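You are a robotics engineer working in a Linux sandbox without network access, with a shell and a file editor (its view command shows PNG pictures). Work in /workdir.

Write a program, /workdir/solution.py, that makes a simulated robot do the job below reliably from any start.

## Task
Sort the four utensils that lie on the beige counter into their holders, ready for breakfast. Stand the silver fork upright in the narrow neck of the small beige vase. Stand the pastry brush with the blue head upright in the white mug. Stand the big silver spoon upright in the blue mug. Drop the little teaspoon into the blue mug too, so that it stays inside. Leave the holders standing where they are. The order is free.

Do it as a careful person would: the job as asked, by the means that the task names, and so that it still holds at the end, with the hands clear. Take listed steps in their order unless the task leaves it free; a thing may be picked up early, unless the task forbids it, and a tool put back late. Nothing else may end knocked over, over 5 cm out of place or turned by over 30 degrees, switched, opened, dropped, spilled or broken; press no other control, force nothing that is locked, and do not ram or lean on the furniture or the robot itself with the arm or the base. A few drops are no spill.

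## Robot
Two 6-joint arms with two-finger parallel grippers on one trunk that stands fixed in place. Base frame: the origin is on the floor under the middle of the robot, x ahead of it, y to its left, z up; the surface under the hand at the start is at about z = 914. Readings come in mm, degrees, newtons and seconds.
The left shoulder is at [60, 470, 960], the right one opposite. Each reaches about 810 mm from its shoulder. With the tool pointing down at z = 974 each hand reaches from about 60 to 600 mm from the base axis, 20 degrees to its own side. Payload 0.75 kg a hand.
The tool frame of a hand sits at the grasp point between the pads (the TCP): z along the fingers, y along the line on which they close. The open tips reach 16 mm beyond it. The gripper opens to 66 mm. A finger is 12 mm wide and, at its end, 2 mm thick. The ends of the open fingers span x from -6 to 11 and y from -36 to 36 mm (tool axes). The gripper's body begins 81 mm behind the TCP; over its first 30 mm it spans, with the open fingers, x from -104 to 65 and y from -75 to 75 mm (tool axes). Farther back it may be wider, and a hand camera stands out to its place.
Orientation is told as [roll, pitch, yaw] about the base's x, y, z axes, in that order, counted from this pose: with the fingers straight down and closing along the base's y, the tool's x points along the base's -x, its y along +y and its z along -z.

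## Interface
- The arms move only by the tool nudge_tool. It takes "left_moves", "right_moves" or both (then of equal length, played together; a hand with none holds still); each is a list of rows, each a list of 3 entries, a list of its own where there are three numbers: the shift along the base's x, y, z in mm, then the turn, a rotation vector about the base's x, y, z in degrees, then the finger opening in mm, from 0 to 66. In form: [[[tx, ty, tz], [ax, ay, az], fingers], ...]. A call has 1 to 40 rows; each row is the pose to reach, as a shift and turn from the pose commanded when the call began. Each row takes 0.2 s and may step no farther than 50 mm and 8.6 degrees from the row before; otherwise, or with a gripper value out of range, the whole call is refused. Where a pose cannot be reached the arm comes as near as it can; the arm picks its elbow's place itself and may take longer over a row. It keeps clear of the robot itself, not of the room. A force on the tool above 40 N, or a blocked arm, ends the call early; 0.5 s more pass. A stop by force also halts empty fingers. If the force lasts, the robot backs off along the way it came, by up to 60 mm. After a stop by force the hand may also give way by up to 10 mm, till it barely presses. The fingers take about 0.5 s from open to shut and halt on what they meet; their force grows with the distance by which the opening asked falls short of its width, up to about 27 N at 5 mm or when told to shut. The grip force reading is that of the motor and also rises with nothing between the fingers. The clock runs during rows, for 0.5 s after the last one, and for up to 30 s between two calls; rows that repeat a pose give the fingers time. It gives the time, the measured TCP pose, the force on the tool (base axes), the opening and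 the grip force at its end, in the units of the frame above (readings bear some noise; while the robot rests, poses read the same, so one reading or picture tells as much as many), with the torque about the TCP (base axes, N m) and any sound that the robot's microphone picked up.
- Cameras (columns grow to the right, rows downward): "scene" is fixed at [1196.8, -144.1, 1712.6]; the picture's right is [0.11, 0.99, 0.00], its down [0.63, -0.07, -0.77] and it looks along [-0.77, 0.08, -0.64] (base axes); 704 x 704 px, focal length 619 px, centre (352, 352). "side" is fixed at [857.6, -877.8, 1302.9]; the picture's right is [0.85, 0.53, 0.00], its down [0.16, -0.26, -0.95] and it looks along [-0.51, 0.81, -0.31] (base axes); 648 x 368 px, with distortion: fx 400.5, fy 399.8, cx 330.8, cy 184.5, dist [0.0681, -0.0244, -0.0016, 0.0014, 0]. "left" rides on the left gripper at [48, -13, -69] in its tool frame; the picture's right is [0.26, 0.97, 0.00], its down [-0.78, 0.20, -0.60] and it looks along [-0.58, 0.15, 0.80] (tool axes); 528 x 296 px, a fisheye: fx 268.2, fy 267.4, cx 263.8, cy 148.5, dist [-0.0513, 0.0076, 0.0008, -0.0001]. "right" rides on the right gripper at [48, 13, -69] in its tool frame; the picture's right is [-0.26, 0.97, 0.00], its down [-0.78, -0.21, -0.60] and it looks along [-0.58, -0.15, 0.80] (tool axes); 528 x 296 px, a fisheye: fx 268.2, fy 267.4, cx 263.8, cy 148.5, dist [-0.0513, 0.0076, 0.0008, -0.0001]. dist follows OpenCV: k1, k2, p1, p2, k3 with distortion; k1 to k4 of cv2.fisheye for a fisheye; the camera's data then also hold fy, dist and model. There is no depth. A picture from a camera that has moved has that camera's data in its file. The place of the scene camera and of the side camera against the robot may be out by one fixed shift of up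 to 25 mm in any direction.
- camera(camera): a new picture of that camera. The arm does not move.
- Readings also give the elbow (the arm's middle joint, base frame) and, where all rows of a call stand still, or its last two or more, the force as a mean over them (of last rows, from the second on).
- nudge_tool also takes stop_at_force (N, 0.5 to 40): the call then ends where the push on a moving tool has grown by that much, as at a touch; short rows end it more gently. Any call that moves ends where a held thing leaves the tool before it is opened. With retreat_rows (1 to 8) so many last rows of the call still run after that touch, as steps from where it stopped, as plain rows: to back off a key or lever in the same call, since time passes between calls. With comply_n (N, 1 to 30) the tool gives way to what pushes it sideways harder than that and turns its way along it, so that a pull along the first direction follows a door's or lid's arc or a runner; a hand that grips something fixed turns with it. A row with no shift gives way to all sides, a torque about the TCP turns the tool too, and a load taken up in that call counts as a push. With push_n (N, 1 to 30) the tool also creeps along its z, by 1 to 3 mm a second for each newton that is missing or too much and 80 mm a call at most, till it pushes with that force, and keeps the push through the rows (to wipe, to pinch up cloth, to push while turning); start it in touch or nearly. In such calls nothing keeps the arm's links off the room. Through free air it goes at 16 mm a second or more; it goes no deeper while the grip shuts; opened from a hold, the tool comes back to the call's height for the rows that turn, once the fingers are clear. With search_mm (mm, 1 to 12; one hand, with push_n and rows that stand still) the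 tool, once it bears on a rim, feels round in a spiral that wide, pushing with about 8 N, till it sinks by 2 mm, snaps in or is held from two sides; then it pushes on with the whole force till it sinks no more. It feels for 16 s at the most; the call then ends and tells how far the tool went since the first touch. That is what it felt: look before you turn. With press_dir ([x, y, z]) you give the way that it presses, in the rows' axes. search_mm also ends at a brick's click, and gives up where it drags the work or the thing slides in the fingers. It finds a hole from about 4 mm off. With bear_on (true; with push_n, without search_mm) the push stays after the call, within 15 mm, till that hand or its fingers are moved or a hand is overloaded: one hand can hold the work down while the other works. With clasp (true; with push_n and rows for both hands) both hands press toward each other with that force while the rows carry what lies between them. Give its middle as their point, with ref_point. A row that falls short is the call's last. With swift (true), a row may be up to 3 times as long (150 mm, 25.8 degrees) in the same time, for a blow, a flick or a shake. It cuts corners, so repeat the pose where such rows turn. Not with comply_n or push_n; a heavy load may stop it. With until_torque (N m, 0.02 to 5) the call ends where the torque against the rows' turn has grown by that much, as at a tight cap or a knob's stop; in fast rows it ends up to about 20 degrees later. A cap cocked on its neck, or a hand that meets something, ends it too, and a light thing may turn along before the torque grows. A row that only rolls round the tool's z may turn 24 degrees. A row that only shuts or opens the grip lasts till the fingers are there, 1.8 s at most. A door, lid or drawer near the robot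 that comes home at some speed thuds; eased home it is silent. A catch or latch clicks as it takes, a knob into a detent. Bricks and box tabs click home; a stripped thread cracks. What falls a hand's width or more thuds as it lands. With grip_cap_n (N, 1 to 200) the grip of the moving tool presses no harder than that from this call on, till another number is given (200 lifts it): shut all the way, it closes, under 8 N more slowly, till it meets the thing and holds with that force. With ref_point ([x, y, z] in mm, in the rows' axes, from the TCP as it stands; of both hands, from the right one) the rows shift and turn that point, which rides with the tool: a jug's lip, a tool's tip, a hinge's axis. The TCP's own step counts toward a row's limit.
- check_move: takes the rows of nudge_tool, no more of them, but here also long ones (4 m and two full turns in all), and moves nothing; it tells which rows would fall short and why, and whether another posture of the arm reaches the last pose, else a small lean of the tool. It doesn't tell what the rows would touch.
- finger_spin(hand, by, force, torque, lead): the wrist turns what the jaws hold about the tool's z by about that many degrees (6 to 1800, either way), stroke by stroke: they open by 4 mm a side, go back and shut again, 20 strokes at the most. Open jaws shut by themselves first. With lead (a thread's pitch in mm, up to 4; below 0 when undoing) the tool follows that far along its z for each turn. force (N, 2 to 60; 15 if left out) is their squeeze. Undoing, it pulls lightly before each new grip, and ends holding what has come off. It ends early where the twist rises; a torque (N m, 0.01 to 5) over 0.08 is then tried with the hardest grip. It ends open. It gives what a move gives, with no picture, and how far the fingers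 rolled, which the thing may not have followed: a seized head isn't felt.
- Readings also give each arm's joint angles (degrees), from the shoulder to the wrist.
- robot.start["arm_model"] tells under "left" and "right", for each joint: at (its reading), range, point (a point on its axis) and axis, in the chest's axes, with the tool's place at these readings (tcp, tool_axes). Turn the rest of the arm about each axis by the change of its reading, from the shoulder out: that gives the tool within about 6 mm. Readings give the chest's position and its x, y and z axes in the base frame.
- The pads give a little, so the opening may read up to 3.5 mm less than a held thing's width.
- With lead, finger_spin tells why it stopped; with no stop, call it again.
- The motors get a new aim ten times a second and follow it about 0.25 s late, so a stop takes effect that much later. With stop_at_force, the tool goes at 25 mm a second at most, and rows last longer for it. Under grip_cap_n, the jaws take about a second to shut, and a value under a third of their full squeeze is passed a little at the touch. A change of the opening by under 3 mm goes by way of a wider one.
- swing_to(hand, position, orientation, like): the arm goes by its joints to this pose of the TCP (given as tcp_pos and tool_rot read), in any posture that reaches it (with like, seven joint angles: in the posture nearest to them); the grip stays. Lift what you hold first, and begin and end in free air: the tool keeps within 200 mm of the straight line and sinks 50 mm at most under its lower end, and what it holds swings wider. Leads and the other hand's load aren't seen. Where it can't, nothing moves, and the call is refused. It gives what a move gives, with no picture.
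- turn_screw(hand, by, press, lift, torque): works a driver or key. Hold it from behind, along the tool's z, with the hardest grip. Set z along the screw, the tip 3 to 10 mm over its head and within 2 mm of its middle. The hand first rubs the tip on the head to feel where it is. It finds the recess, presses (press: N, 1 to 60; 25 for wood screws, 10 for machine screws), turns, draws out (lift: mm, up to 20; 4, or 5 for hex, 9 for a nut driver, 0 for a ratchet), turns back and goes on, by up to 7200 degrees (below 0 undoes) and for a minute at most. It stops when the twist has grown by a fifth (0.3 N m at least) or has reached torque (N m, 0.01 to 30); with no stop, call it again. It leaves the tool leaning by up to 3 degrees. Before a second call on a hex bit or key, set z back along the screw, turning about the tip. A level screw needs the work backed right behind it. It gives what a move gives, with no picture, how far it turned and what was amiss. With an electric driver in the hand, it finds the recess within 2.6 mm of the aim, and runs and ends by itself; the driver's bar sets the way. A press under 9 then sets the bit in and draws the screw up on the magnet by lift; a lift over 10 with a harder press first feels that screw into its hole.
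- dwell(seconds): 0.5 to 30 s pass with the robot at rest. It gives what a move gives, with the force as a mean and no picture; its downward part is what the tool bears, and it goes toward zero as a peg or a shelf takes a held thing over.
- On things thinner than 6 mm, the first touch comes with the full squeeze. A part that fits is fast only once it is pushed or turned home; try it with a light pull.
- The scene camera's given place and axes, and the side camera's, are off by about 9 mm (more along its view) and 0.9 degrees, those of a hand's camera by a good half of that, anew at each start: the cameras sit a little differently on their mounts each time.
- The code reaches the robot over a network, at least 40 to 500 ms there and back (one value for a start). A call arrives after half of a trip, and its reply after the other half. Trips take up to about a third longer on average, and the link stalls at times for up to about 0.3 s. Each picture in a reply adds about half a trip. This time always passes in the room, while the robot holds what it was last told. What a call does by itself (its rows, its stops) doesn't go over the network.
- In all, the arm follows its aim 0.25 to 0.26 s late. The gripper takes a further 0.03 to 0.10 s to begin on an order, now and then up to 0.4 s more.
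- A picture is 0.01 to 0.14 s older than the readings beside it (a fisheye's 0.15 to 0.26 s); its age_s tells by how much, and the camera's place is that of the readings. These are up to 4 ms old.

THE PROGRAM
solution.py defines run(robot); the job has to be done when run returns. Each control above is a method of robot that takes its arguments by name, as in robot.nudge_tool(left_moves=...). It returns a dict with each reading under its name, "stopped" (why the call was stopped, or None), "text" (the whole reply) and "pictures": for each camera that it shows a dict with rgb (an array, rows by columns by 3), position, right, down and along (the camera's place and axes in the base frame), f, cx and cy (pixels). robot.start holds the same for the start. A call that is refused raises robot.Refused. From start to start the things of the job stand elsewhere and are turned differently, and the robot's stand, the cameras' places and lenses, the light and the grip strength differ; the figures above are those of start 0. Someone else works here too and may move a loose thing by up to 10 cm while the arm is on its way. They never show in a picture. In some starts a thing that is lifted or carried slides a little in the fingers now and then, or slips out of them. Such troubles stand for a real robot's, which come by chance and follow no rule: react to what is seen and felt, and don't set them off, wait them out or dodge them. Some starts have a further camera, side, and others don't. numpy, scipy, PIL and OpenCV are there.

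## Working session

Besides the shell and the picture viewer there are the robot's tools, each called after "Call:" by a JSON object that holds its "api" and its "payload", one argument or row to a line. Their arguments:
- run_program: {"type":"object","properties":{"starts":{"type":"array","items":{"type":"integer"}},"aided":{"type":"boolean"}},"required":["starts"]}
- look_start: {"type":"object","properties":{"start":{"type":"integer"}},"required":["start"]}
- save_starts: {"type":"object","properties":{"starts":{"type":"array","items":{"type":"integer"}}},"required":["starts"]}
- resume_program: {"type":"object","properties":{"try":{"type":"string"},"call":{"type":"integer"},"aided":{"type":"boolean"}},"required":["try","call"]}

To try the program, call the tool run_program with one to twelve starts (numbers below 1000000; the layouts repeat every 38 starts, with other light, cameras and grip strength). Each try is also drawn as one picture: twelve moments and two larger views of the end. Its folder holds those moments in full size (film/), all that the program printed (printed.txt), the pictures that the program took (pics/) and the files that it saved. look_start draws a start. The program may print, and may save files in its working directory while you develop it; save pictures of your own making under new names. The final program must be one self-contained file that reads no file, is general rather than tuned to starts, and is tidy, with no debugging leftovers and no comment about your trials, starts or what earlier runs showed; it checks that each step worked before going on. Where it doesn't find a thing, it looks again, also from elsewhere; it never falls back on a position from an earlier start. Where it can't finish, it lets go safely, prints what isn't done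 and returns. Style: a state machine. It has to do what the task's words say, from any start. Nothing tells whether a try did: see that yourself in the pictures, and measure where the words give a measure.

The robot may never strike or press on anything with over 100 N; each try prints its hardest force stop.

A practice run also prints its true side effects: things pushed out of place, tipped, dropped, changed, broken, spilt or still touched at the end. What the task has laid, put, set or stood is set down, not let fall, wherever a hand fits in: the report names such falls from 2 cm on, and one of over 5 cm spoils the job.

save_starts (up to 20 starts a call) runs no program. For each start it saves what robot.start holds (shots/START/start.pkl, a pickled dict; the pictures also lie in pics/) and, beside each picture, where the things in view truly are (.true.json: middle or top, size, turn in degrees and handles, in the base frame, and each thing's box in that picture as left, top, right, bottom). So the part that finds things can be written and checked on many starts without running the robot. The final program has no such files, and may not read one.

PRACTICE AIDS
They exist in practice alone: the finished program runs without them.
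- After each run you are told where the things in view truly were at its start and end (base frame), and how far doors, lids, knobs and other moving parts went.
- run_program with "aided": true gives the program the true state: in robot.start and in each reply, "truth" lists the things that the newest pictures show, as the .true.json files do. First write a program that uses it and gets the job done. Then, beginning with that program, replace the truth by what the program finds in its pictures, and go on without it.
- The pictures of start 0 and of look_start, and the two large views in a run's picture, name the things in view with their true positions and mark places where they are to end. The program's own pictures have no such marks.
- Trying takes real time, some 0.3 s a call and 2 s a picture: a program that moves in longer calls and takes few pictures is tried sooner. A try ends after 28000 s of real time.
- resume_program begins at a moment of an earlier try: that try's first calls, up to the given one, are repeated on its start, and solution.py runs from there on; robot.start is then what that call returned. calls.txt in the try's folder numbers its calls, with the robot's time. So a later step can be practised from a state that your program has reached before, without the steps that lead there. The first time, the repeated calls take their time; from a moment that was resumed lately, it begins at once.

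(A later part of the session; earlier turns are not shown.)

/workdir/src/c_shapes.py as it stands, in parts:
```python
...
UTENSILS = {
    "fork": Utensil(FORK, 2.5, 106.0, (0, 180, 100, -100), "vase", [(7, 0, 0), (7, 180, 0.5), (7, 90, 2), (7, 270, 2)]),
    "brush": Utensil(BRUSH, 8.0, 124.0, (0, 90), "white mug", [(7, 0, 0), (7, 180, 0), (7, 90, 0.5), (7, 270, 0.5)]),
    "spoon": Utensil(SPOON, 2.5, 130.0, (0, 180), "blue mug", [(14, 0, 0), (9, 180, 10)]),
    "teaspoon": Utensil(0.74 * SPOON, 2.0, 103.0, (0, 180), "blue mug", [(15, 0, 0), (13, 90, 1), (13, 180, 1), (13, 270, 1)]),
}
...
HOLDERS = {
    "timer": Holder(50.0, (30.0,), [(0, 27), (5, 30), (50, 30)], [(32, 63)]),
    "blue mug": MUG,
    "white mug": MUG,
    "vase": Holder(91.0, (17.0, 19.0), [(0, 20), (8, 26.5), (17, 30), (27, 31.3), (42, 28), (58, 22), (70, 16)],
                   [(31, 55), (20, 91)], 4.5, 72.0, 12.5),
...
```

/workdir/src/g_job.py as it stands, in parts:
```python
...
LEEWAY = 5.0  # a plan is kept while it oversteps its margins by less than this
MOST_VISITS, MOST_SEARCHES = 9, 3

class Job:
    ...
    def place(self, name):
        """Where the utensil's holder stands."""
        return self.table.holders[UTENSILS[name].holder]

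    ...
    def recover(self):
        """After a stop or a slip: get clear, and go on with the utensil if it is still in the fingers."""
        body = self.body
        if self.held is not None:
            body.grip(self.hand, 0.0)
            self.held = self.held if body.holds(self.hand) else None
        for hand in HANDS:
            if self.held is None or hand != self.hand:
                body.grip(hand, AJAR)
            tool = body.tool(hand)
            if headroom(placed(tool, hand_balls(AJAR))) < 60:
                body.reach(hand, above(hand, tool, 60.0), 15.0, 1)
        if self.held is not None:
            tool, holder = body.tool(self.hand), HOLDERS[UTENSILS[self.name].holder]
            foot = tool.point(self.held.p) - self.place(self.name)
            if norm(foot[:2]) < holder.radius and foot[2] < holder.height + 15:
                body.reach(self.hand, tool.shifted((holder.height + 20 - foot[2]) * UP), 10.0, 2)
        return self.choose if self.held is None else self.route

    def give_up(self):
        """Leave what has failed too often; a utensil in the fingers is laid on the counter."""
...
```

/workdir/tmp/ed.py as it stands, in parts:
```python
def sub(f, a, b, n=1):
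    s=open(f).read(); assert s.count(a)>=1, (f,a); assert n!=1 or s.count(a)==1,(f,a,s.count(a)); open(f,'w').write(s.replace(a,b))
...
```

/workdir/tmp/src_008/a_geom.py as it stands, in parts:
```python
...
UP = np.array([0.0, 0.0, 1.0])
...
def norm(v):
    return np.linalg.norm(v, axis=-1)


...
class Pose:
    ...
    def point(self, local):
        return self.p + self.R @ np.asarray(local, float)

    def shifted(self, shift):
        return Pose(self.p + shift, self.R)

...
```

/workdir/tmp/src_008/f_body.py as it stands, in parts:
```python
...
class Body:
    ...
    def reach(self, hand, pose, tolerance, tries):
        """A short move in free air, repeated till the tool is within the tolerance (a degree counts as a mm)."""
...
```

```bash
cd /workdir && cat src/d_sight.py; cat dev/debug.py; cat tmp/fuzz.py; cat tmp/dry.sh
```

```text
# --------------------------------------------------------------------- sight

LIGHT_AND_TINT = np.float32([[0.33, -1.0], [0.34, 0.0], [0.33, 1.0]])
CHANCE = 0.15
STEPS = np.array(list(itertools.product(np.linspace(-1, 1, 5), repeat=3)))


def edge_field(rgb, sigma, mask=None):
    """Doubled direction of the picture's edges; about 1 long on a clear edge of any contrast."""
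    layers = blur(np.log(rgb.astype(np.float32) + 25) @ LIGHT_AND_TINT, sigma)
    slope = cv2.Scharr(layers, -1, 1, 0) + 1j * cv2.Scharr(layers, -1, 0, 1)
    doubled, power = (slope ** 2).sum(2), (abs(slope) ** 2).sum(2)
    grain = np.median(power if mask is None else power[mask])
    doubled = doubled / (blur(power, 2.5 * sigma) + 6 * grain + 1e-6)
    return np.dstack([doubled.real, doubled.imag]).astype(np.float32)


def own_fingers(view):
    light = view.rgb.max(2)
    dark = (light < 0.45 * np.percentile(light, 90)) & (view.rgb[..., 2] < 1.35 * view.rgb[..., 0] + 8.0)
    dark = grow(~grow(~dark, 4), 4)
    _, parts = cv2.connectedComponents(dark.astype(np.uint8))
    return grow(np.isin(parts, parts[-1]) & dark, 4)


def cover(view, solids):
    """How far each pixel sees before the robot or one of the convex solids is in the way."""
    if "cover" not in view.cache:
        depth = np.full(view.rgb.shape[:2], 1e4, np.float32)
        far = norm(view.robot[:, :3] - view.pose.p)
        for k in np.argsort(-far):
            if (view.robot[k, :3] - view.pose.p) @ view.pose.R[:, 2] > 0.3 * far[k]:
                radius = (view.robot[k, 3] + 3) / far[k] * view.focal[0] + 2
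                cv2.circle(depth, view.project(view.robot[k, :3]).astype(int).tolist(), int(radius),
                           float(far[k] - view.robot[k, 3] / 2), -1)
        if view.name in HANDS:
            depth[own_fingers(view)] = 0
        depth[:3] = depth[-3:] = depth[:, :3] = depth[:, -3:] = 0
        view.cache["cover"] = depth
    depth = view.cache["cover"].copy()
    for solid in solids:
        if ((solid - view.pose.p) @ view.pose.R[:, 2]).min() > 0:
            patch = np.zeros(depth.shape, np.uint8)
            cv2.fillConvexPoly(patch, cv2.convexHull(view.project(solid).round().astype(np.int32)), 1)
            patch = grow(patch, 2)
            depth[patch] = np.minimum(depth[patch], norm(solid - view.pose.p).min() - 20)
    return depth


def is_blue(rgb):
    return rgb[..., 2] > 1.15 * rgb[..., 0] + 4.0


def is_red(rgb):
    return (rgb[..., 0] > 1.7 * rgb[..., 1]) & (rgb[..., 2] > 0.6 * rgb[..., 1])


@dataclass
class Sighting:
    pose: Pose
    quality: float
    seen: float
    values: np.ndarray = None


class Evidence:
    """What some views tell about a thing that is near the given pose.

    If the thing may be in a holder, `mouth` gives the middle and the radius of that holder's opening.
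    """

    def __init__(self, views, outline, pose, solids, mouth=None):
        self.parts, self.mouth = [], mouth
        for view in views:
            ends, depth = outline(view, pose), cover(view, solids)
            middles = pose.apply(ends.mean(0))
            far = norm(middles - view.pose.p)
            if (sample(depth, view.project(middles), cv2.INTER_NEAREST) > far).mean() > 0.1:
                self.parts.append((view, ends, depth, far))

    def through_mouth(self, view, points):
        """Whether the points are above the rim, or seen through the opening."""
        middle, radius = self.mouth
        depth, sight = middle[2] - points[..., 2:], view.pose.p - points
        crossing = points + sight * depth / np.maximum(sight[..., 2:], 1.0)
        return (depth[..., 0] < 0) | ((norm(crossing - middle) < radius) & (depth[..., 0] < 2 * radius))

    def measure(self, poses, slack):
        """For each pose: how well edges run along its outline, and how much of that is in sight."""
        agreement = seen = np.zeros(len(poses.p))
        for view, ends, depth, far in self.parts:
            pixel = far.mean() / view.focal[0]
            sigma = max(0.7, round(slack / pixel * 2) / 2)
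            if sigma not in view.cache:
                view.cache[sigma] = edge_field(view.rgb, sigma)
            first, last = view.project(poses.apply(ends[0])), view.project(poses.apply(ends[1]))
            u, v = np.moveaxis(unit(last - first), -1, 0)
            edges = sample(view.cache[sigma], (first + last) / 2)
            along = np.tanh(edges[..., 0] * (v * v - u * u) - edges[..., 1] * 2 * u * v)
            shown = (sample(depth, (first + last) / 2, cv2.INTER_NEAREST) > far) * 1.5 / (0.3 + pixel)
            if self.mouth:
                shown *= self.through_mouth(view, poses.apply(ends.mean(0)))
            agreement, seen = agreement + (along * shown).mean(1), seen + shown.mean(1)
        return agreement, seen

    def scores(self, poses, slack):
        agreement, seen = self.measure(poses, slack)
        return agreement - CHANCE * seen

    def climb(self, pose_of, start, spans):
        """Refines parameters, three at a time, as far as the views give a reason to; and tells what is then seen."""
        values, blocks = start, []
        for first in range(0, len(spans), 3):
            blocks.append(np.unique(STEPS @ np.eye(3, len(spans), first), axis=0) * spans)
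        for scale, slack in ((1.0, 2.5), (0.5, 1.5), (0.25, 1.0), (0.1, 1.0)):
            for steps in blocks:
                trials = values + scale * steps
                values = trials[np.argmax(self.scores(pose_of(trials), slack) - 0.01 * norm((trials - start) / spans) ** 2)]
        agreement, seen = self.measure(pose_of(values[None]), 1.0)
        return Sighting(pose_of(values), agreement[0] / (seen[0] + 0.1), seen[0], values)

    def search(self, pose_of, trials, spans, expected, doubt=np.inf):
        """Refines what is expected and the most promising of many trials; those must be clearly better to win."""
        def surprise(values):
            return 0.02 * norm((values - expected) / doubt) ** 2

        found, scores = [self.climb(pose_of, expected, spans)], self.scores(pose_of(trials), 2.5) - surprise(trials)
        for _ in range(5):
            start = trials[scores.argmax()]
            found.append(self.climb(pose_of, start, spans))
            scores[abs((trials - start) / spans).max(1) < 1.6] = -np.inf
        weights = np.array([(one.quality - CHANCE) * one.seen - surprise(one.values) for one in found])
        return found[weights.argmax() if weights.max() > 1.25 * weights[0] + 0.08 else 0]

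    def share(self, test, points):
        """The part of these points' sightings whose colour passes the test; a middling one if they are hidden."""
        passed, seen = 0.1, 0.3
        for view, _, depth, _ in self.parts:
            pixels = view.project(points(view))
            shown = sample(depth, pixels, cv2.INTER_NEAREST) > norm(points(view) - view.pose.p)
            passed, seen = passed + (shown & test(sample(view.rgb, pixels))).sum(), seen + shown.sum()
        return passed / seen


def from_above(views, chart, height, solids, feature):
    """A feature of all views, laid together on a level plane; steep and near views count most."""
    points = chart.points(COUNTER + height)
    total, weights = np.zeros((2,) + chart.shape + (1,), np.float32)
    for view in views:
        pixels, far = view.project(points), norm(points - view.pose.p)
        shown = sample(cover(view, solids), pixels, cv2.INTER_NEAREST) > far
        if shown.sum() > 200:
            steep = (view.pose.p[2] - points[..., 2]) / far
            weight = (shown * steep ** 2 / (0.5 + far / view.focal[0]))[..., None].astype(np.float32)
            total, weights = total + weight * feature(view, pixels, shown), weights + weight
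    return total / (weights + 0.03)


def level_edges(view, pixels, shown):
    return np.tanh(edge_field(sample(view.rgb, pixels), 0.8, shown))


def level_stains(view, pixels, shown):
    """How much darker or greyer than the counter around it each place is."""
    rgb = sample(blur(view.rgb, 0.8), pixels)
    usual = np.median(rgb[shown], axis=0).astype(np.uint8)
    around = cv2.medianBlur(np.where(shown[..., None], rgb, usual), 31)
    light, tint = np.moveaxis(np.log((rgb + 25.0) / (around + 25.0)) @ LIGHT_AND_TINT, -1, 0)
    return np.clip(np.maximum(-2.5 * light, 0) + np.maximum(3 * tint, -tint) - 0.15, 0, 1)[..., None].astype(np.float32)


def rim_kernel(shape, step):
    size = int(max(shape.lips) / step) + 4
    x, y = np.mgrid[-size:size + 1, -size:size + 1] * step + 1e-6
    band = sum(np.exp(-((np.hypot(x, y) - radius) / 2.0) ** 2) for radius in shape.lips) / (x * x + y * y)
    return np.dstack([band * (y * y - x * x), band * 2 * x * y]).astype(np.float32)


def stain_kernel(shape, step, yaw):
    size = int(shape.length / 2 / step) + 7
    x, y = np.mgrid[-size:size + 1, -size:size + 1] * step
    s, aside = x * cosd(yaw) + y * sind(yaw) + shape.length / 2, abs(y * cosd(yaw) - x * sind(yaw))
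    outside = np.maximum(aside - shape.half_width(s), abs(s - shape.length / 2) - shape.length / 2)
    weight = 1 / (5 + shape.half_width(s))
    inner, margin = np.clip(1 - outside / 3, 0, 1) * weight, ((outside > 6) & (outside < 18)) * weight
    return (inner / inner.sum() - margin / margin.sum())[..., None].astype(np.float32)


def likely_places(image, chart, kernels, count):
    """The (x, y, yaw) at which the kernels, given by their yaw, answer best."""
    yaws, places = np.array(list(kernels)), []
    scores = np.array([sum(cv2.filter2D(image[..., k], -1, kernel[..., k], borderType=cv2.BORDER_CONSTANT)
                           for k in range(kernel.shape[2])) for kernel in kernels.values()])
    for _ in range(count):
        k, i, j = np.unravel_index(scores.argmax(), scores.shape)
        places.append(np.array([*chart.xy[i, j], yaws[k]]))
        offset = chart.points(0.0) - [*chart.xy[i, j], 0.0]
        apart = (norm(offset) > 25) & ((norm(offset) > 100) | (norm(np.cross(offset, heading(yaws[k]))) > 15) | (len(yaws) == 1))
        scores[abs(wrap(yaws - yaws[k])) < 45] *= apart
    return places


def counter_edge(scene):
    """The x at which the counter begins."""
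    chart = Chart(3.0, (150.0, -500.0), (700.0, 500.0))
    rgb = sample(scene.rgb, scene.project(chart.points())).astype(np.float32)
    usual = np.median(rgb[-60:][rgb[-60:].max(2) > 0], axis=0)
    pale = (rgb > 0.62 * usual).all(2).mean(1)
    return chart.xy[3 + np.argmax(pale[6:] - pale[:-6]), 0, 0]


def upright_at(xy):
    return Pose(on_counter(xy), np.broadcast_to(np.eye(3), xy.shape[:-1] + (3, 3)))


def fit_holder(name, views, xy, solids):
    shape = HOLDERS[name]
    evidence = Evidence(views, lambda view, pose: shape.outline(view, pose.p), upright_at(xy), solids)
    found = evidence.climb(upright_at, xy, [6.0, 6.0])
    place = found.pose.p

    def wall(view):
        facing = heading(bearing(view.pose.p - place) + np.linspace(-50, 50, 5))
        return place + np.concatenate([shape.radius * facing + height * UP for height in (25, 45, 65)])

    if name == "timer":
        found.quality *= min(1.0, 2 * evidence.share(is_red, lambda view: place + ring(20, 58, 8)))
    else:
        blue = min(1.0, 3 * evidence.share(is_blue, wall))
        found.quality *= blue if name == "blue mug" else 1 - blue
    return found


def find_holder(name, views, chart, solids):
    shape = HOLDERS[name]
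    edges = from_above(views, chart, shape.height, solids, level_edges)
    places = likely_places(edges, chart, {0: rim_kernel(shape, chart.step)}, 4)
    return max((fit_holder(name, views, place[:2], solids) for place in places), key=lambda found: found.quality)


def find_handle(views, place, solids):
    """The direction in which a mug's handle points."""
    arcs = [HANDLE[:, :3] + [0, aside, 0] + out * unit(HANDLE[:, :3] - [40, 0, 52]) for aside, out in ((-6, 0), (6, 0), (0, -5), (0, 5))]
    ends = np.concatenate([pieces(arc, 8.0) for arc in arcs], 1)
    yaws = np.arange(0.0, 360.0, 4.0)
    whole = np.concatenate([ends @ about(2, yaw).T for yaw in (0, 90, 180, 270)], 1)
    evidence = Evidence(views, lambda view, pose: whole, upright_at(place[:2]), solids)
    evidence.parts = [(view, ends, depth, np.full(ends.shape[1], far.max())) for view, _, depth, far in evidence.parts]
    return yaws[evidence.scores(Pose(np.tile(place, (len(yaws), 1)), about(2, yaws)), 1.5).argmax()]


def lying_at(shape, roll):
    """Poses of a utensil that rests on the counter with this roll, from (x, y, yaw) of its middle."""
    rest = Pose([-shape.length / 2, 0, 0], about(0, roll))
    if roll:
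        tilted = Pose(np.zeros(3), about(1, np.linspace(-12, 12, 97))) @ rest
        depths = shape.thickness / 2 * abs(cosd(roll)) - tilted.apply(shape.skin)[..., 2].min(1)
        rest = tilted[depths.argmin()].shifted(depths.min() * UP)
    return lambda place: Pose(on_counter(place[..., :2]), about(2, place[..., 2])) @ rest


def nearest_rest(shape, axes):
    return shape.rests[np.argmax(axes[2, 1] * sind(shape.rests) + axes[2, 2] * cosd(shape.rests))]


def place_of(name, lying):
    return np.r_[lying.point([UTENSILS[name].length / 2, 0, 0])[:2], bearing(lying.R[:, 0])]


def fit_lying(name, views, place, solids, roll):
    shape = UTENSILS[name]
    lying, axes = lying_at(shape, roll), about(2, place[2])
    evidence = Evidence(views, shape.outline, lying(place), solids)
    found = evidence.climb(lambda change: lying(place + change @ axes.T), np.zeros(3), [12.0, 6.0, 4.0])
    head = found.pose.apply(shape.spine(shape.length * np.linspace(0.77, 0.95, 8)))
    blue = min(1.0, 2 * evidence.share(is_blue, lambda view: head))
    found.quality *= 0.5 + 0.5 * blue if name == "brush" else 1 - 0.3 * blue
    return found


def overlap(name, pose, other, other_pose):
    """Whether two utensils would lie along each other."""
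    apart = cdist(pose.apply(UTENSILS[name].balls[:, :3]), other_pose.apply(UTENSILS[other].balls[:, :3]))
    return (apart.min(1) < 14).mean() > 0.35


def find_lying(names, views, chart, solids, known, tumbled):
    """The utensils' likeliest poses, apart from each other and from those known; the tumbled needn't be face up."""
    stains, options = from_above(views, chart, 8.0, solids, level_stains), []
    for name in names:
        kernels = {yaw: stain_kernel(UTENSILS[name], chart.step, yaw) for yaw in range(0, 360, 6)}
        rolls = UTENSILS[name].rests if name in tumbled else [0.0]
        found = [max((fit_lying(name, views, place, solids, roll) for roll in rolls), key=lambda one: one.quality)
                 for place in likely_places(stains, chart, kernels, 8)]
        options.append([(name, one) for one in found if not any(overlap(name, one.pose, *other) for other in known.items())]
                       + [(name, Sighting(Pose(len(options) * 1e3 * UP, np.eye(3)), 0.0, 0.0))])
    clashes = {(id(a), id(b)) for first, second in itertools.combinations(options, 2)
               for a, b in itertools.product(first, second) if overlap(a[0], a[1].pose, b[0], b[1].pose)}
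    return dict(max(itertools.product(*options), key=lambda chosen: sum(one.quality for _, one in chosen)
                    - sum((id(a), id(b)) in clashes for a, b in itertools.combinations(chosen, 2))))


def mouth_of(name, place):
    holder = HOLDERS[UTENSILS[name].holder]
    return place + holder.height * UP, holder.lips[0] - 2


def between_pads(name, held):
    """The point of a held utensil's spine at which the pads grip it, in the tool's axes."""
    spine = held.apply(UTENSILS[name].spine(np.arange(UTENSILS[name].length)))
    return spine[norm((spine - [0.0, 0.0, 8.0]) * [1.0, 0.0, 0.3]).argmin()]


def fit_held(name, views, tool, held, place, solids):
    """The utensil's pose in the tool's axes, where it may have slid and swung between the pads."""
    closing, along, pivot = np.array([0.0, 1.0, 0.0]), unit(held.R[:, 0] * [1, 0, 1]), between_pads(name, held)
    across = np.cross(along, closing)

    def pose_of(change):
        aside, skew, roll, slide, shift, swing = np.moveaxis(change[..., None], -2, 0)
        turned = Pose(pivot + aside * closing, turn(swing * closing) @ turn(skew * across + roll * along))
        return tool @ turned @ Pose(held.p - pivot + slide * along + shift * across, held.R)

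    evidence = Evidence(views, UTENSILS[name].outline, tool @ held, solids, mouth_of(name, place))
    trials = choices((-3, 0, 3), (0,), (0,), np.arange(-24, 25, 6), np.arange(-6, 7, 3), np.arange(-44, 45, 2)).T
    found = evidence.search(pose_of, trials, [3.0, 2.0, 8.0, 5.0, 3.0, 2.0], np.zeros(6), [5, 4, 20, 10, 5, 15])
    return replace(found, pose=tool.inverse() @ found.pose)


def rolled(name, held, roll):
    """A held utensil's pose, turned about its length between the pads."""
    pivot = Pose(between_pads(name, held), np.eye(3))
    return pivot.adjusted(np.r_[0, 0, 0, roll * held.R[:, 0]]) @ pivot.inverse() @ held


def fit_standing(name, views, place, solids, stance):
    """The pose of a utensil that stands in its holder, where it was last in the given stance."""
    shape, holder = UTENSILS[name], HOLDERS[UTENSILS[name].holder]
    evidence = Evidence(views, shape.outline, leaning(name, place, stance), solids, mouth_of(name, place))
    most = np.degrees(np.arctan((holder.bore + holder.radius - 5) / holder.depth)) + 3
    trials = choices(np.arange(0, 360, 6), np.arange(2, most, 2), np.arange(0, 360, 45)).T
    return evidence.search(lambda trial: leaning(name, place, np.moveaxis(trial, -1, 0)),
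                           trials, [6.0, 2.0, 25.0], stance[:3])


# ===== practice only =====
import sys, pickle, time, traceback, os
np.set_printoptions(suppress=True, linewidth=200, precision=1)
LOG = []
_out = open('debug.txt', 'w') if 'DRY' not in globals() else sys.stdout; _print = print
def print(*a):
    _print(*a, file=_out); _out.flush()
    if _out is not sys.stdout and (str(a[0]).startswith(('Not done', 'Interrupted', 'END', 'Traceback'))): _print(*a)
def _things(T):
    o = {}; mugs = sorted([t for t in T if t['name'] == 'mug'], key=lambda t: t['centre'][1])
    for t in T:
        if 'size' in t: o[{'small vase': 'vase', 'pastry brush': 'brush'}.get(t['name'], t['name'])] = t
    return o
class Proxy:
    def __init__(s, r):
        s.r = r; s.start = r.start; s.Refused = r.Refused; LOG.append(('start', {}, r.start)); s.n = 0; s.truth = r.start.get('truth')
    def __getattr__(s, name):
        def call(**k):
            r = getattr(s.r, name)(**k); s.n += 1
            q = {a: b for a, b in r.items() if a != 'pictures'}
            q['pictures'] = {c: {**p, 'rgb': cv2.imencode('.png', np.ascontiguousarray(p['rgb']))[1]} for c, p in r.get('pictures', {}).items()}
            LOG.append((name, k, q))
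            if r.get('truth'): s.truth = r['truth']
            if r.get('stopped'): print('   [%d] STOPPED' % s.n, r['stopped'])
            return r
        return call
def _wrap(cls, name, after=None, before=None):
    f = getattr(cls, name) if not isinstance(cls, dict) else cls[name]
    def g(*a, **k):
        if before: before(*a, **k)
        r = f(*a, **k)
        if after: after(r, *a, **k)
        return r
    g.__name__ = name
    if isinstance(cls, dict): cls[name] = g
    else: setattr(cls, name, g)
T0 = time.time(); JOB = [None]
def _n(): return JOB[0].body.robot.n
def _pp(P): return (P.p.copy(), P.R.copy())
def _enter(state):
    def before(job):
        JOB[0] = job
        print('[%d] t=%.0f real=%.0f cpu=%.0f %s %s %s %s' % (_n(), job.body.reading['time'], time.time() - T0, time.process_time(), state.upper(), job.name, job.hand, job.option if state in ('approach', 'grasp') else job.stances.get(job.name)))
        LOG.append(('state', dict(state=state, name=job.name, hand=job.hand, option=job.option, held=job.held and _pp(job.held), errors=job.body.calibration.errors.copy(),
                                  holders=dict(job.table.holders), handles=dict(job.table.handles), edge=job.table.edge, lying={n: _pp(p) for n, p in job.table.lying.items()},
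                                  standing={n: _pp(p) for n, p in job.table.standing.items()}), {}))
    return before
for _s in ('survey choose search approach grasp route hand_over set_down carry watch aim lower release verify recover report review give_up').split():
    if hasattr(Job, _s): _wrap(Job, _s, before=_enter(_s))
def _truth(name, pose):
    T = JOB[0].body.robot.truth
    t = _things(T).get(name) if T else None
    if not t: return ''
    c = pose.apply(UTENSILS[name].edge[0]); c = pose.point((UTENSILS[name].edge[0].min(0) + UTENSILS[name].edge[0].max(0)) / 2)
    d = unit(np.array(t['centre']) - t['handles'][0])
    return ' | vs truth dc %s z %s/%s tilt %s yaw %s (%.0f,%.0f)' % (c - t['centre'], np.array([f(pose.apply(UTENSILS[name].edge[0])[:, 2]) for f in (min, max)]), t['foot_top_z'], t['tilt'], t['yaw'], np.degrees(np.arcsin(pose.R[2, 0])), bearing(pose.R[:, 0]))
def _held(r, name, views, tool, held, place, solids):
    sh = UTENSILS[name]
    print('   [%d] held q=%.2f seen=%.1f foot moved %s tcp-in-utensil %s w=%.1f%s' % (_n(), r.quality, r.seen, r.pose.p - held.p, r.pose.inverse().p, JOB[0].body.width(JOB[0].hand), _truth(name, tool @ r.pose)))
    LOG.append(('held', dict(name=name, tool=_pp(tool), held=_pp(held), found=_pp(r.pose), quality=r.quality, n=len(views), hand=JOB[0].hand), {}))
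_wrap(globals(), 'fit_held', _held)
def _stand(r, name, views, place, solids, stance):
    line = unit(r.pose.R @ (UTENSILS[name].spine(UTENSILS[name].neck) - UTENSILS[name].spine(0.0)))
    print('   [%d] standing %s %s q=%.2f seen=%.1f lean %.0f az %.0f%s' % (_n(), name, stance[:3], r.quality, r.seen, np.degrees(np.arccos(line[2])), bearing(line), _truth(name, r.pose)))
    LOG.append(('standing', dict(name=name, found=_pp(r.pose), quality=r.quality, n=len(views), place=place, stance=stance), {}))
_wrap(globals(), 'fit_standing', _stand)
_wrap(globals(), 'find_lying', lambda r, *a: [print('   [%d] found %s q=%.2f seen=%.1f at %s up %.0f%s' % (_n(), n, s.quality, s.seen, place_of(n, s.pose), s.pose.R[2, 2], _truth(n, s.pose))) for n, s in r.items()])
_wrap(globals(), 'find_holder', lambda r, n, *a: print('   [%d] found %s q=%.2f seen=%.1f at %s' % (_n(), n, r.quality, r.seen, r.pose.p[:2])))
_wrap(globals(), 'plan_pick', lambda r, n, l, t, d=True, whim=0: d and print('   plan', n, r))
_wrap(Job, 'track_holders', lambda r, job, v: print('   [%d] holders' % _n(), {n[:5]: p[:2].round().tolist() for n, p in job.table.holders.items()}, 'unseen', set(job.table.holders) - r[0] or '', 'MOVED %s %s' % (r[1], job.table.handles) if r[1] else ''))
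_wrap(Body, 'learn', lambda r, b, v: print('   calib ties', len(b.calibration.ties), b.calibration.errors if len(v) > 4 else ''))
def _reach(r, b, hand, pose, *a):
    t = b.tool(hand); print('   [%d] reach %s %s err %s %.1f F %s w %.1f' % (_n(), hand[0], pose.p, t.p - pose.p, norm(turn_vector(t.R @ pose.R.T)), b.reading[hand + '_contact_force'], b.width(hand)))
_wrap(Body, 'reach', _reach)
_wrap(Body, 'touch_down', _reach)
_wrap(Body, 'nudge', lambda r, b, h, p: sys._getframe(2).f_code.co_name != 'reach' and _reach(r, b, h, p))
def _glide(r, b, ways):
    for h, w in ways.items(): print('   [%d] glide %s vias %d to %s err %s' % (_n(), h[0], len(w) - 1, np.round(w[-1]), b.tool(h).p - forward(h, np.array(w[-1])).p))
_wrap(Body, 'glide', _glide)
_wrap(Body, 'play', lambda r, b, aims: LOG.append(('played', {h: (inverse(h, b.arms[h].command), b.arms[h].q.copy()) for h in aims}, {})))
_wrap(Body, 'grip', lambda r, b, h, *o: print('   [%d] grip %s %.0f -> %.1f/%.1f F %s z %.1f' % (_n(), h[0], o[-1], b.width(h), b.squeeze(h), b.reading[h + '_contact_force'], b.tool(h).p[2])))
_wrap(Job, 'see_lying', lambda r, job, v: print('   [%d] lying q=%.2f%s' % (_n(), r, _truth(job.name, job.table.lying[job.name]))))
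_run = run
def run(robot):
    try:
        globals().get('variant', lambda r: 0)(robot)
        _run(Proxy(robot))
    except Exception:
        print(traceback.format_exc())
    finally:
        import resource; print('END real=%.0f cpu=%.0f mem=%.0f' % (time.time() - T0, time.process_time(), resource.getrusage(0).ru_maxrss / 1e3))
        pickle.dump(LOG, open('log.pkl', 'wb'))
# the state machine against random troubles
import sys; sys.argv, args = sys.argv[:1], sys.argv[1:]
exec(open('/workdir/tmp/fake.py').read())
import io
def fuzz(seed):
    global _out
    rng=np.random.default_rng(seed); i=int(rng.integers(20)); F=Fake(i); G=globals(); P=dict(stop=rng.choice([0,.02,.1]),slip=rng.choice([0,.02,.06]),blind=rng.choice([0,.15,.5]),refuse=rng.choice([0,0,.03]))
    _out=open(f'/workdir/tmp/fuzz_{seed%2}.txt','w'); LOG.clear()
    nud=F.nudge_tool; empty={h:False for h in HANDS}; inside={}
    def nudge(**k):
        if rng.random()<P['refuse']: raise F.Refused('no')
        stop=None; job=JOB[0]
        if rng.random()<P['stop']: stop='force'
        if job.held is not None and not empty[job.hand] and rng.random()<P['slip']:
            stop='the held thing left the tool'; empty[job.hand]=True
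            F.T.lying[job.name]=lying_at(UTENSILS[job.name],rng.choice(UTENSILS[job.name].rests))(np.r_[job.body.tool(job.hand).p[:2]+rng.normal(0,30,2),rng.uniform(-180,180)])
        if stop: n=rng.integers(1,len(next(iter(k.values())))+1); k={a:b[:n] for a,b in k.items()}
        r=nud(**k); r['stopped']=stop
        for h in HANDS:
            if F.w[h]>5: empty[h]=False
            if empty[h]: r[h+'_grip_width']=0.1; r[h+'_grip_force']=15
            if stop and h+'_moves' in k: F.cmd[h]=read_pose(r,h)
        return r
    F.nudge_tool=nudge
    Body.look=lambda s,*c:[View('scene',F.start['pictures']['scene']) for _ in c]; Body.learn=lambda s,v:None; Calibration.set_reference=lambda s,v:None
    q=lambda: .1 if rng.random()<P['blind'] else .7
    def noisy(p,s=1.): return p.adjusted(rng.normal(0,s,6)*[1,1,.3,.3,.3,1])
    G['find_holder']=lambda n,*a:Sighting(upright_at(F.T.holders.get(n,np.array([800,0,0.]))[:2]+rng.normal(0,1,2)),q(),2)
    G['fit_holder']=G['find_holder']; G['find_handle']=lambda v,p,s:F.T.handles[min(F.T.handles,key=lambda n:norm(F.T.holders[n]-p))]
    G['find_lying']=lambda names,*a:{n:Sighting(noisy(F.T.lying[n]),q()*(n not in inside),2) for n in names}
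    G['fit_lying']=lambda n,*a:Sighting(noisy(F.T.lying[n]),q()*(n not in inside),2)
    G['fit_held']=lambda n,v,t,h,p,s:Sighting(h.adjusted(rng.normal(0,1.5,6)*[1,.3,1,.3,1,.3]),q(),2)
    rel,sd=Job.release,Job.set_down
    def release(j): inside[j.name]=j.body.tool(j.hand)@j.held; return rel(j)
    def set_down(j):
        try: return sd(j)
        finally:
            if j.name in j.table.lying: F.T.lying[j.name]=j.table.lying[j.name]
    Job.release=release; Job.set_down=set_down
    G['fit_standing']=lambda n,*a:Sighting(inside.get(n),q()*(n in inside),2,a[-1][:3])
    t=time.time()
    try: _run(Proxy(F)); job=JOB[0]; _print(seed,i,{k:float(v) for k,v in P.items()},'calls',job.body.robot.n,'in',len(inside),'held',job.held is not None,'abandoned',job.abandoned,'home',[bool(abs(job.body.joints(h)-HOME).max()<9) for h in HANDS],'%.0fs'%(time.time()-t),flush=True)
    except Exception: _print(seed,i,P,traceback.format_exc(),flush=True)
    finally: Job.release=rel; Job.set_down=sd
for s in range(*map(int,args)): fuzz(s)
python tmp/fake.py "$@" > tmp/o1.txt; grep -E "=====|plan |Interr|Not done|Trace|Error|HAND_OVER|SET_DOWN|RELEASE" tmp/o1.txt | sed -e 's/np.float64//; s/Pick(cost=//; s/, hand=/ /; s/, option=array//; s/\(\.[0-9]\)[0-9]*/\1/g; s/\[[0-9]*\] t=.*cpu=[0-9]* //; s/RELEASE [a-z]* [a-z]*/>/; s/HAND_OVER.*/HAND/; s/[.,]* \+/ /g' | tr -d "()'" | paste -sd' ' | sed 's/=====/\n/g; s/ plan//g; s/right/R/g; s/left/L/g; s/\.\]/]/g' | cut -c1-330
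```

```bash
cd /workdir && PYTHONPATH=tmp python - <<'E'
from ed import *
f='src/g_job.py'
sub(f,"MOST_VISITS, MOST_SEARCHES = 9, 3","MOST_VISITS, MOST_SEARCHES = 15, 4")
sub(f,"""        return self.choose if self.held is None else self.route

    def give_up""","""        if self.held is not None:
            return self.route
        return self.choose if self.table.holders else self.survey

    def give_up""")
E
sed -n '/def recover/,/def give_up/p' src/g_job.py; cat tmp/ed.py
```

```text
    def recover(self):
        """After a stop or a slip: get clear, and go on with the utensil if it is still in the fingers."""
        body = self.body
        if self.held is not None:
            body.grip(self.hand, 0.0)
            self.held = self.held if body.holds(self.hand) else None
        for hand in HANDS:
            if self.held is None or hand != self.hand:
                body.grip(hand, AJAR)
            tool = body.tool(hand)
            if headroom(placed(tool, hand_balls(AJAR))) < 60:
                body.reach(hand, above(hand, tool, 60.0), 15.0, 1)
        if self.held is not None:
            tool, holder = body.tool(self.hand), HOLDERS[UTENSILS[self.name].holder]
            foot = tool.point(self.held.p) - self.place(self.name)
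            if norm(foot[:2]) < holder.radius and foot[2] < holder.height + 15:
                body.reach(self.hand, tool.shifted((holder.height + 20 - foot[2]) * UP), 10.0, 2)
        if self.held is not None:
            return self.route
        return self.choose if self.table.holders else self.survey

    def give_up(self):
def sub(f, a, b, n=1):
    s=open(f).read(); assert s.count(a)>=1, (f,a); assert n!=1 or s.count(a)==1,(f,a,s.count(a)); open(f,'w').write(s.replace(a,b))
def between(f, a, b, new):
    s=open(f).read(); i=s.index(a); j=s.index(b,i) if b else len(s); open(f,'w').write(s[:i]+new+s[j:])
```

```bash
cd /workdir && PYTHONPATH=tmp python - <<'E'
from ed import *
f='src/g_job.py'
sub(f,"""        if self.held is not None:
            tool, holder = body.tool(self.hand), HOLDERS[UTENSILS[self.name].holder]
            foot = tool.point(self.held.p) - self.place(self.name)
            if norm(foot[:2]) < holder.radius and foot[2] < holder.height + 15:
                body.reach(self.hand, tool.shifted((holder.height + 20 - foot[2]) * UP), 10.0, 2)
        if self.held is not None:
            return self.route
        return self.choose if self.table.holders else self.survey
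""","""        if self.held is None:
            return self.choose if self.table.holders else self.survey
        tool, holder = body.tool(self.hand), HOLDERS[UTENSILS[self.name].holder]
        foot = tool.point(self.held.p) - self.place(self.name)
        if norm(foot[:2]) < holder.radius and foot[2] < holder.height + 15:
            body.reach(self.hand, tool.shifted((holder.height + 20 - foot[2]) * UP), 10.0, 2)
        return self.route
""")
E
./build.sh && (timeout 500 python tmp/fuzz.py 5 20 2 2>&1 | tail -12) 
```

```text
1931 solution.py
Interrupted in release: force
Not done: the spoon is not seen in the blue mug.
17 14 {'stop': 0.1, 'slip': 0.0, 'blind': 0.0, 'refuse': 0.0} calls 383 in 3 held False abandoned {'spoon'} home [True, True] 30s
Interrupted in lower: force
Interrupted in lower: the held thing left the tool
Interrupted in search: force
Interrupted in search: force
Interrupted in search: force
Not done: the fork is not seen in the vase.
Not done: the brush is not seen in the white mug.
Not done: the spoon is not seen in the blue mug.
19 11 {'stop': 0.02, 'slip': 0.02, 'blind': 0.5, 'refuse': 0.0} calls 258 in 2 held False abandoned set() home [True, True] 36s
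```

```bash
cd /workdir && rm -rf tmp/src_009 && cp -r src tmp/src_009 && df -h /workdir | tail -1 && du -sh runs
```

```text
/dev/vda        252G  4.7G   77G   6% /
3.1G	runs
```

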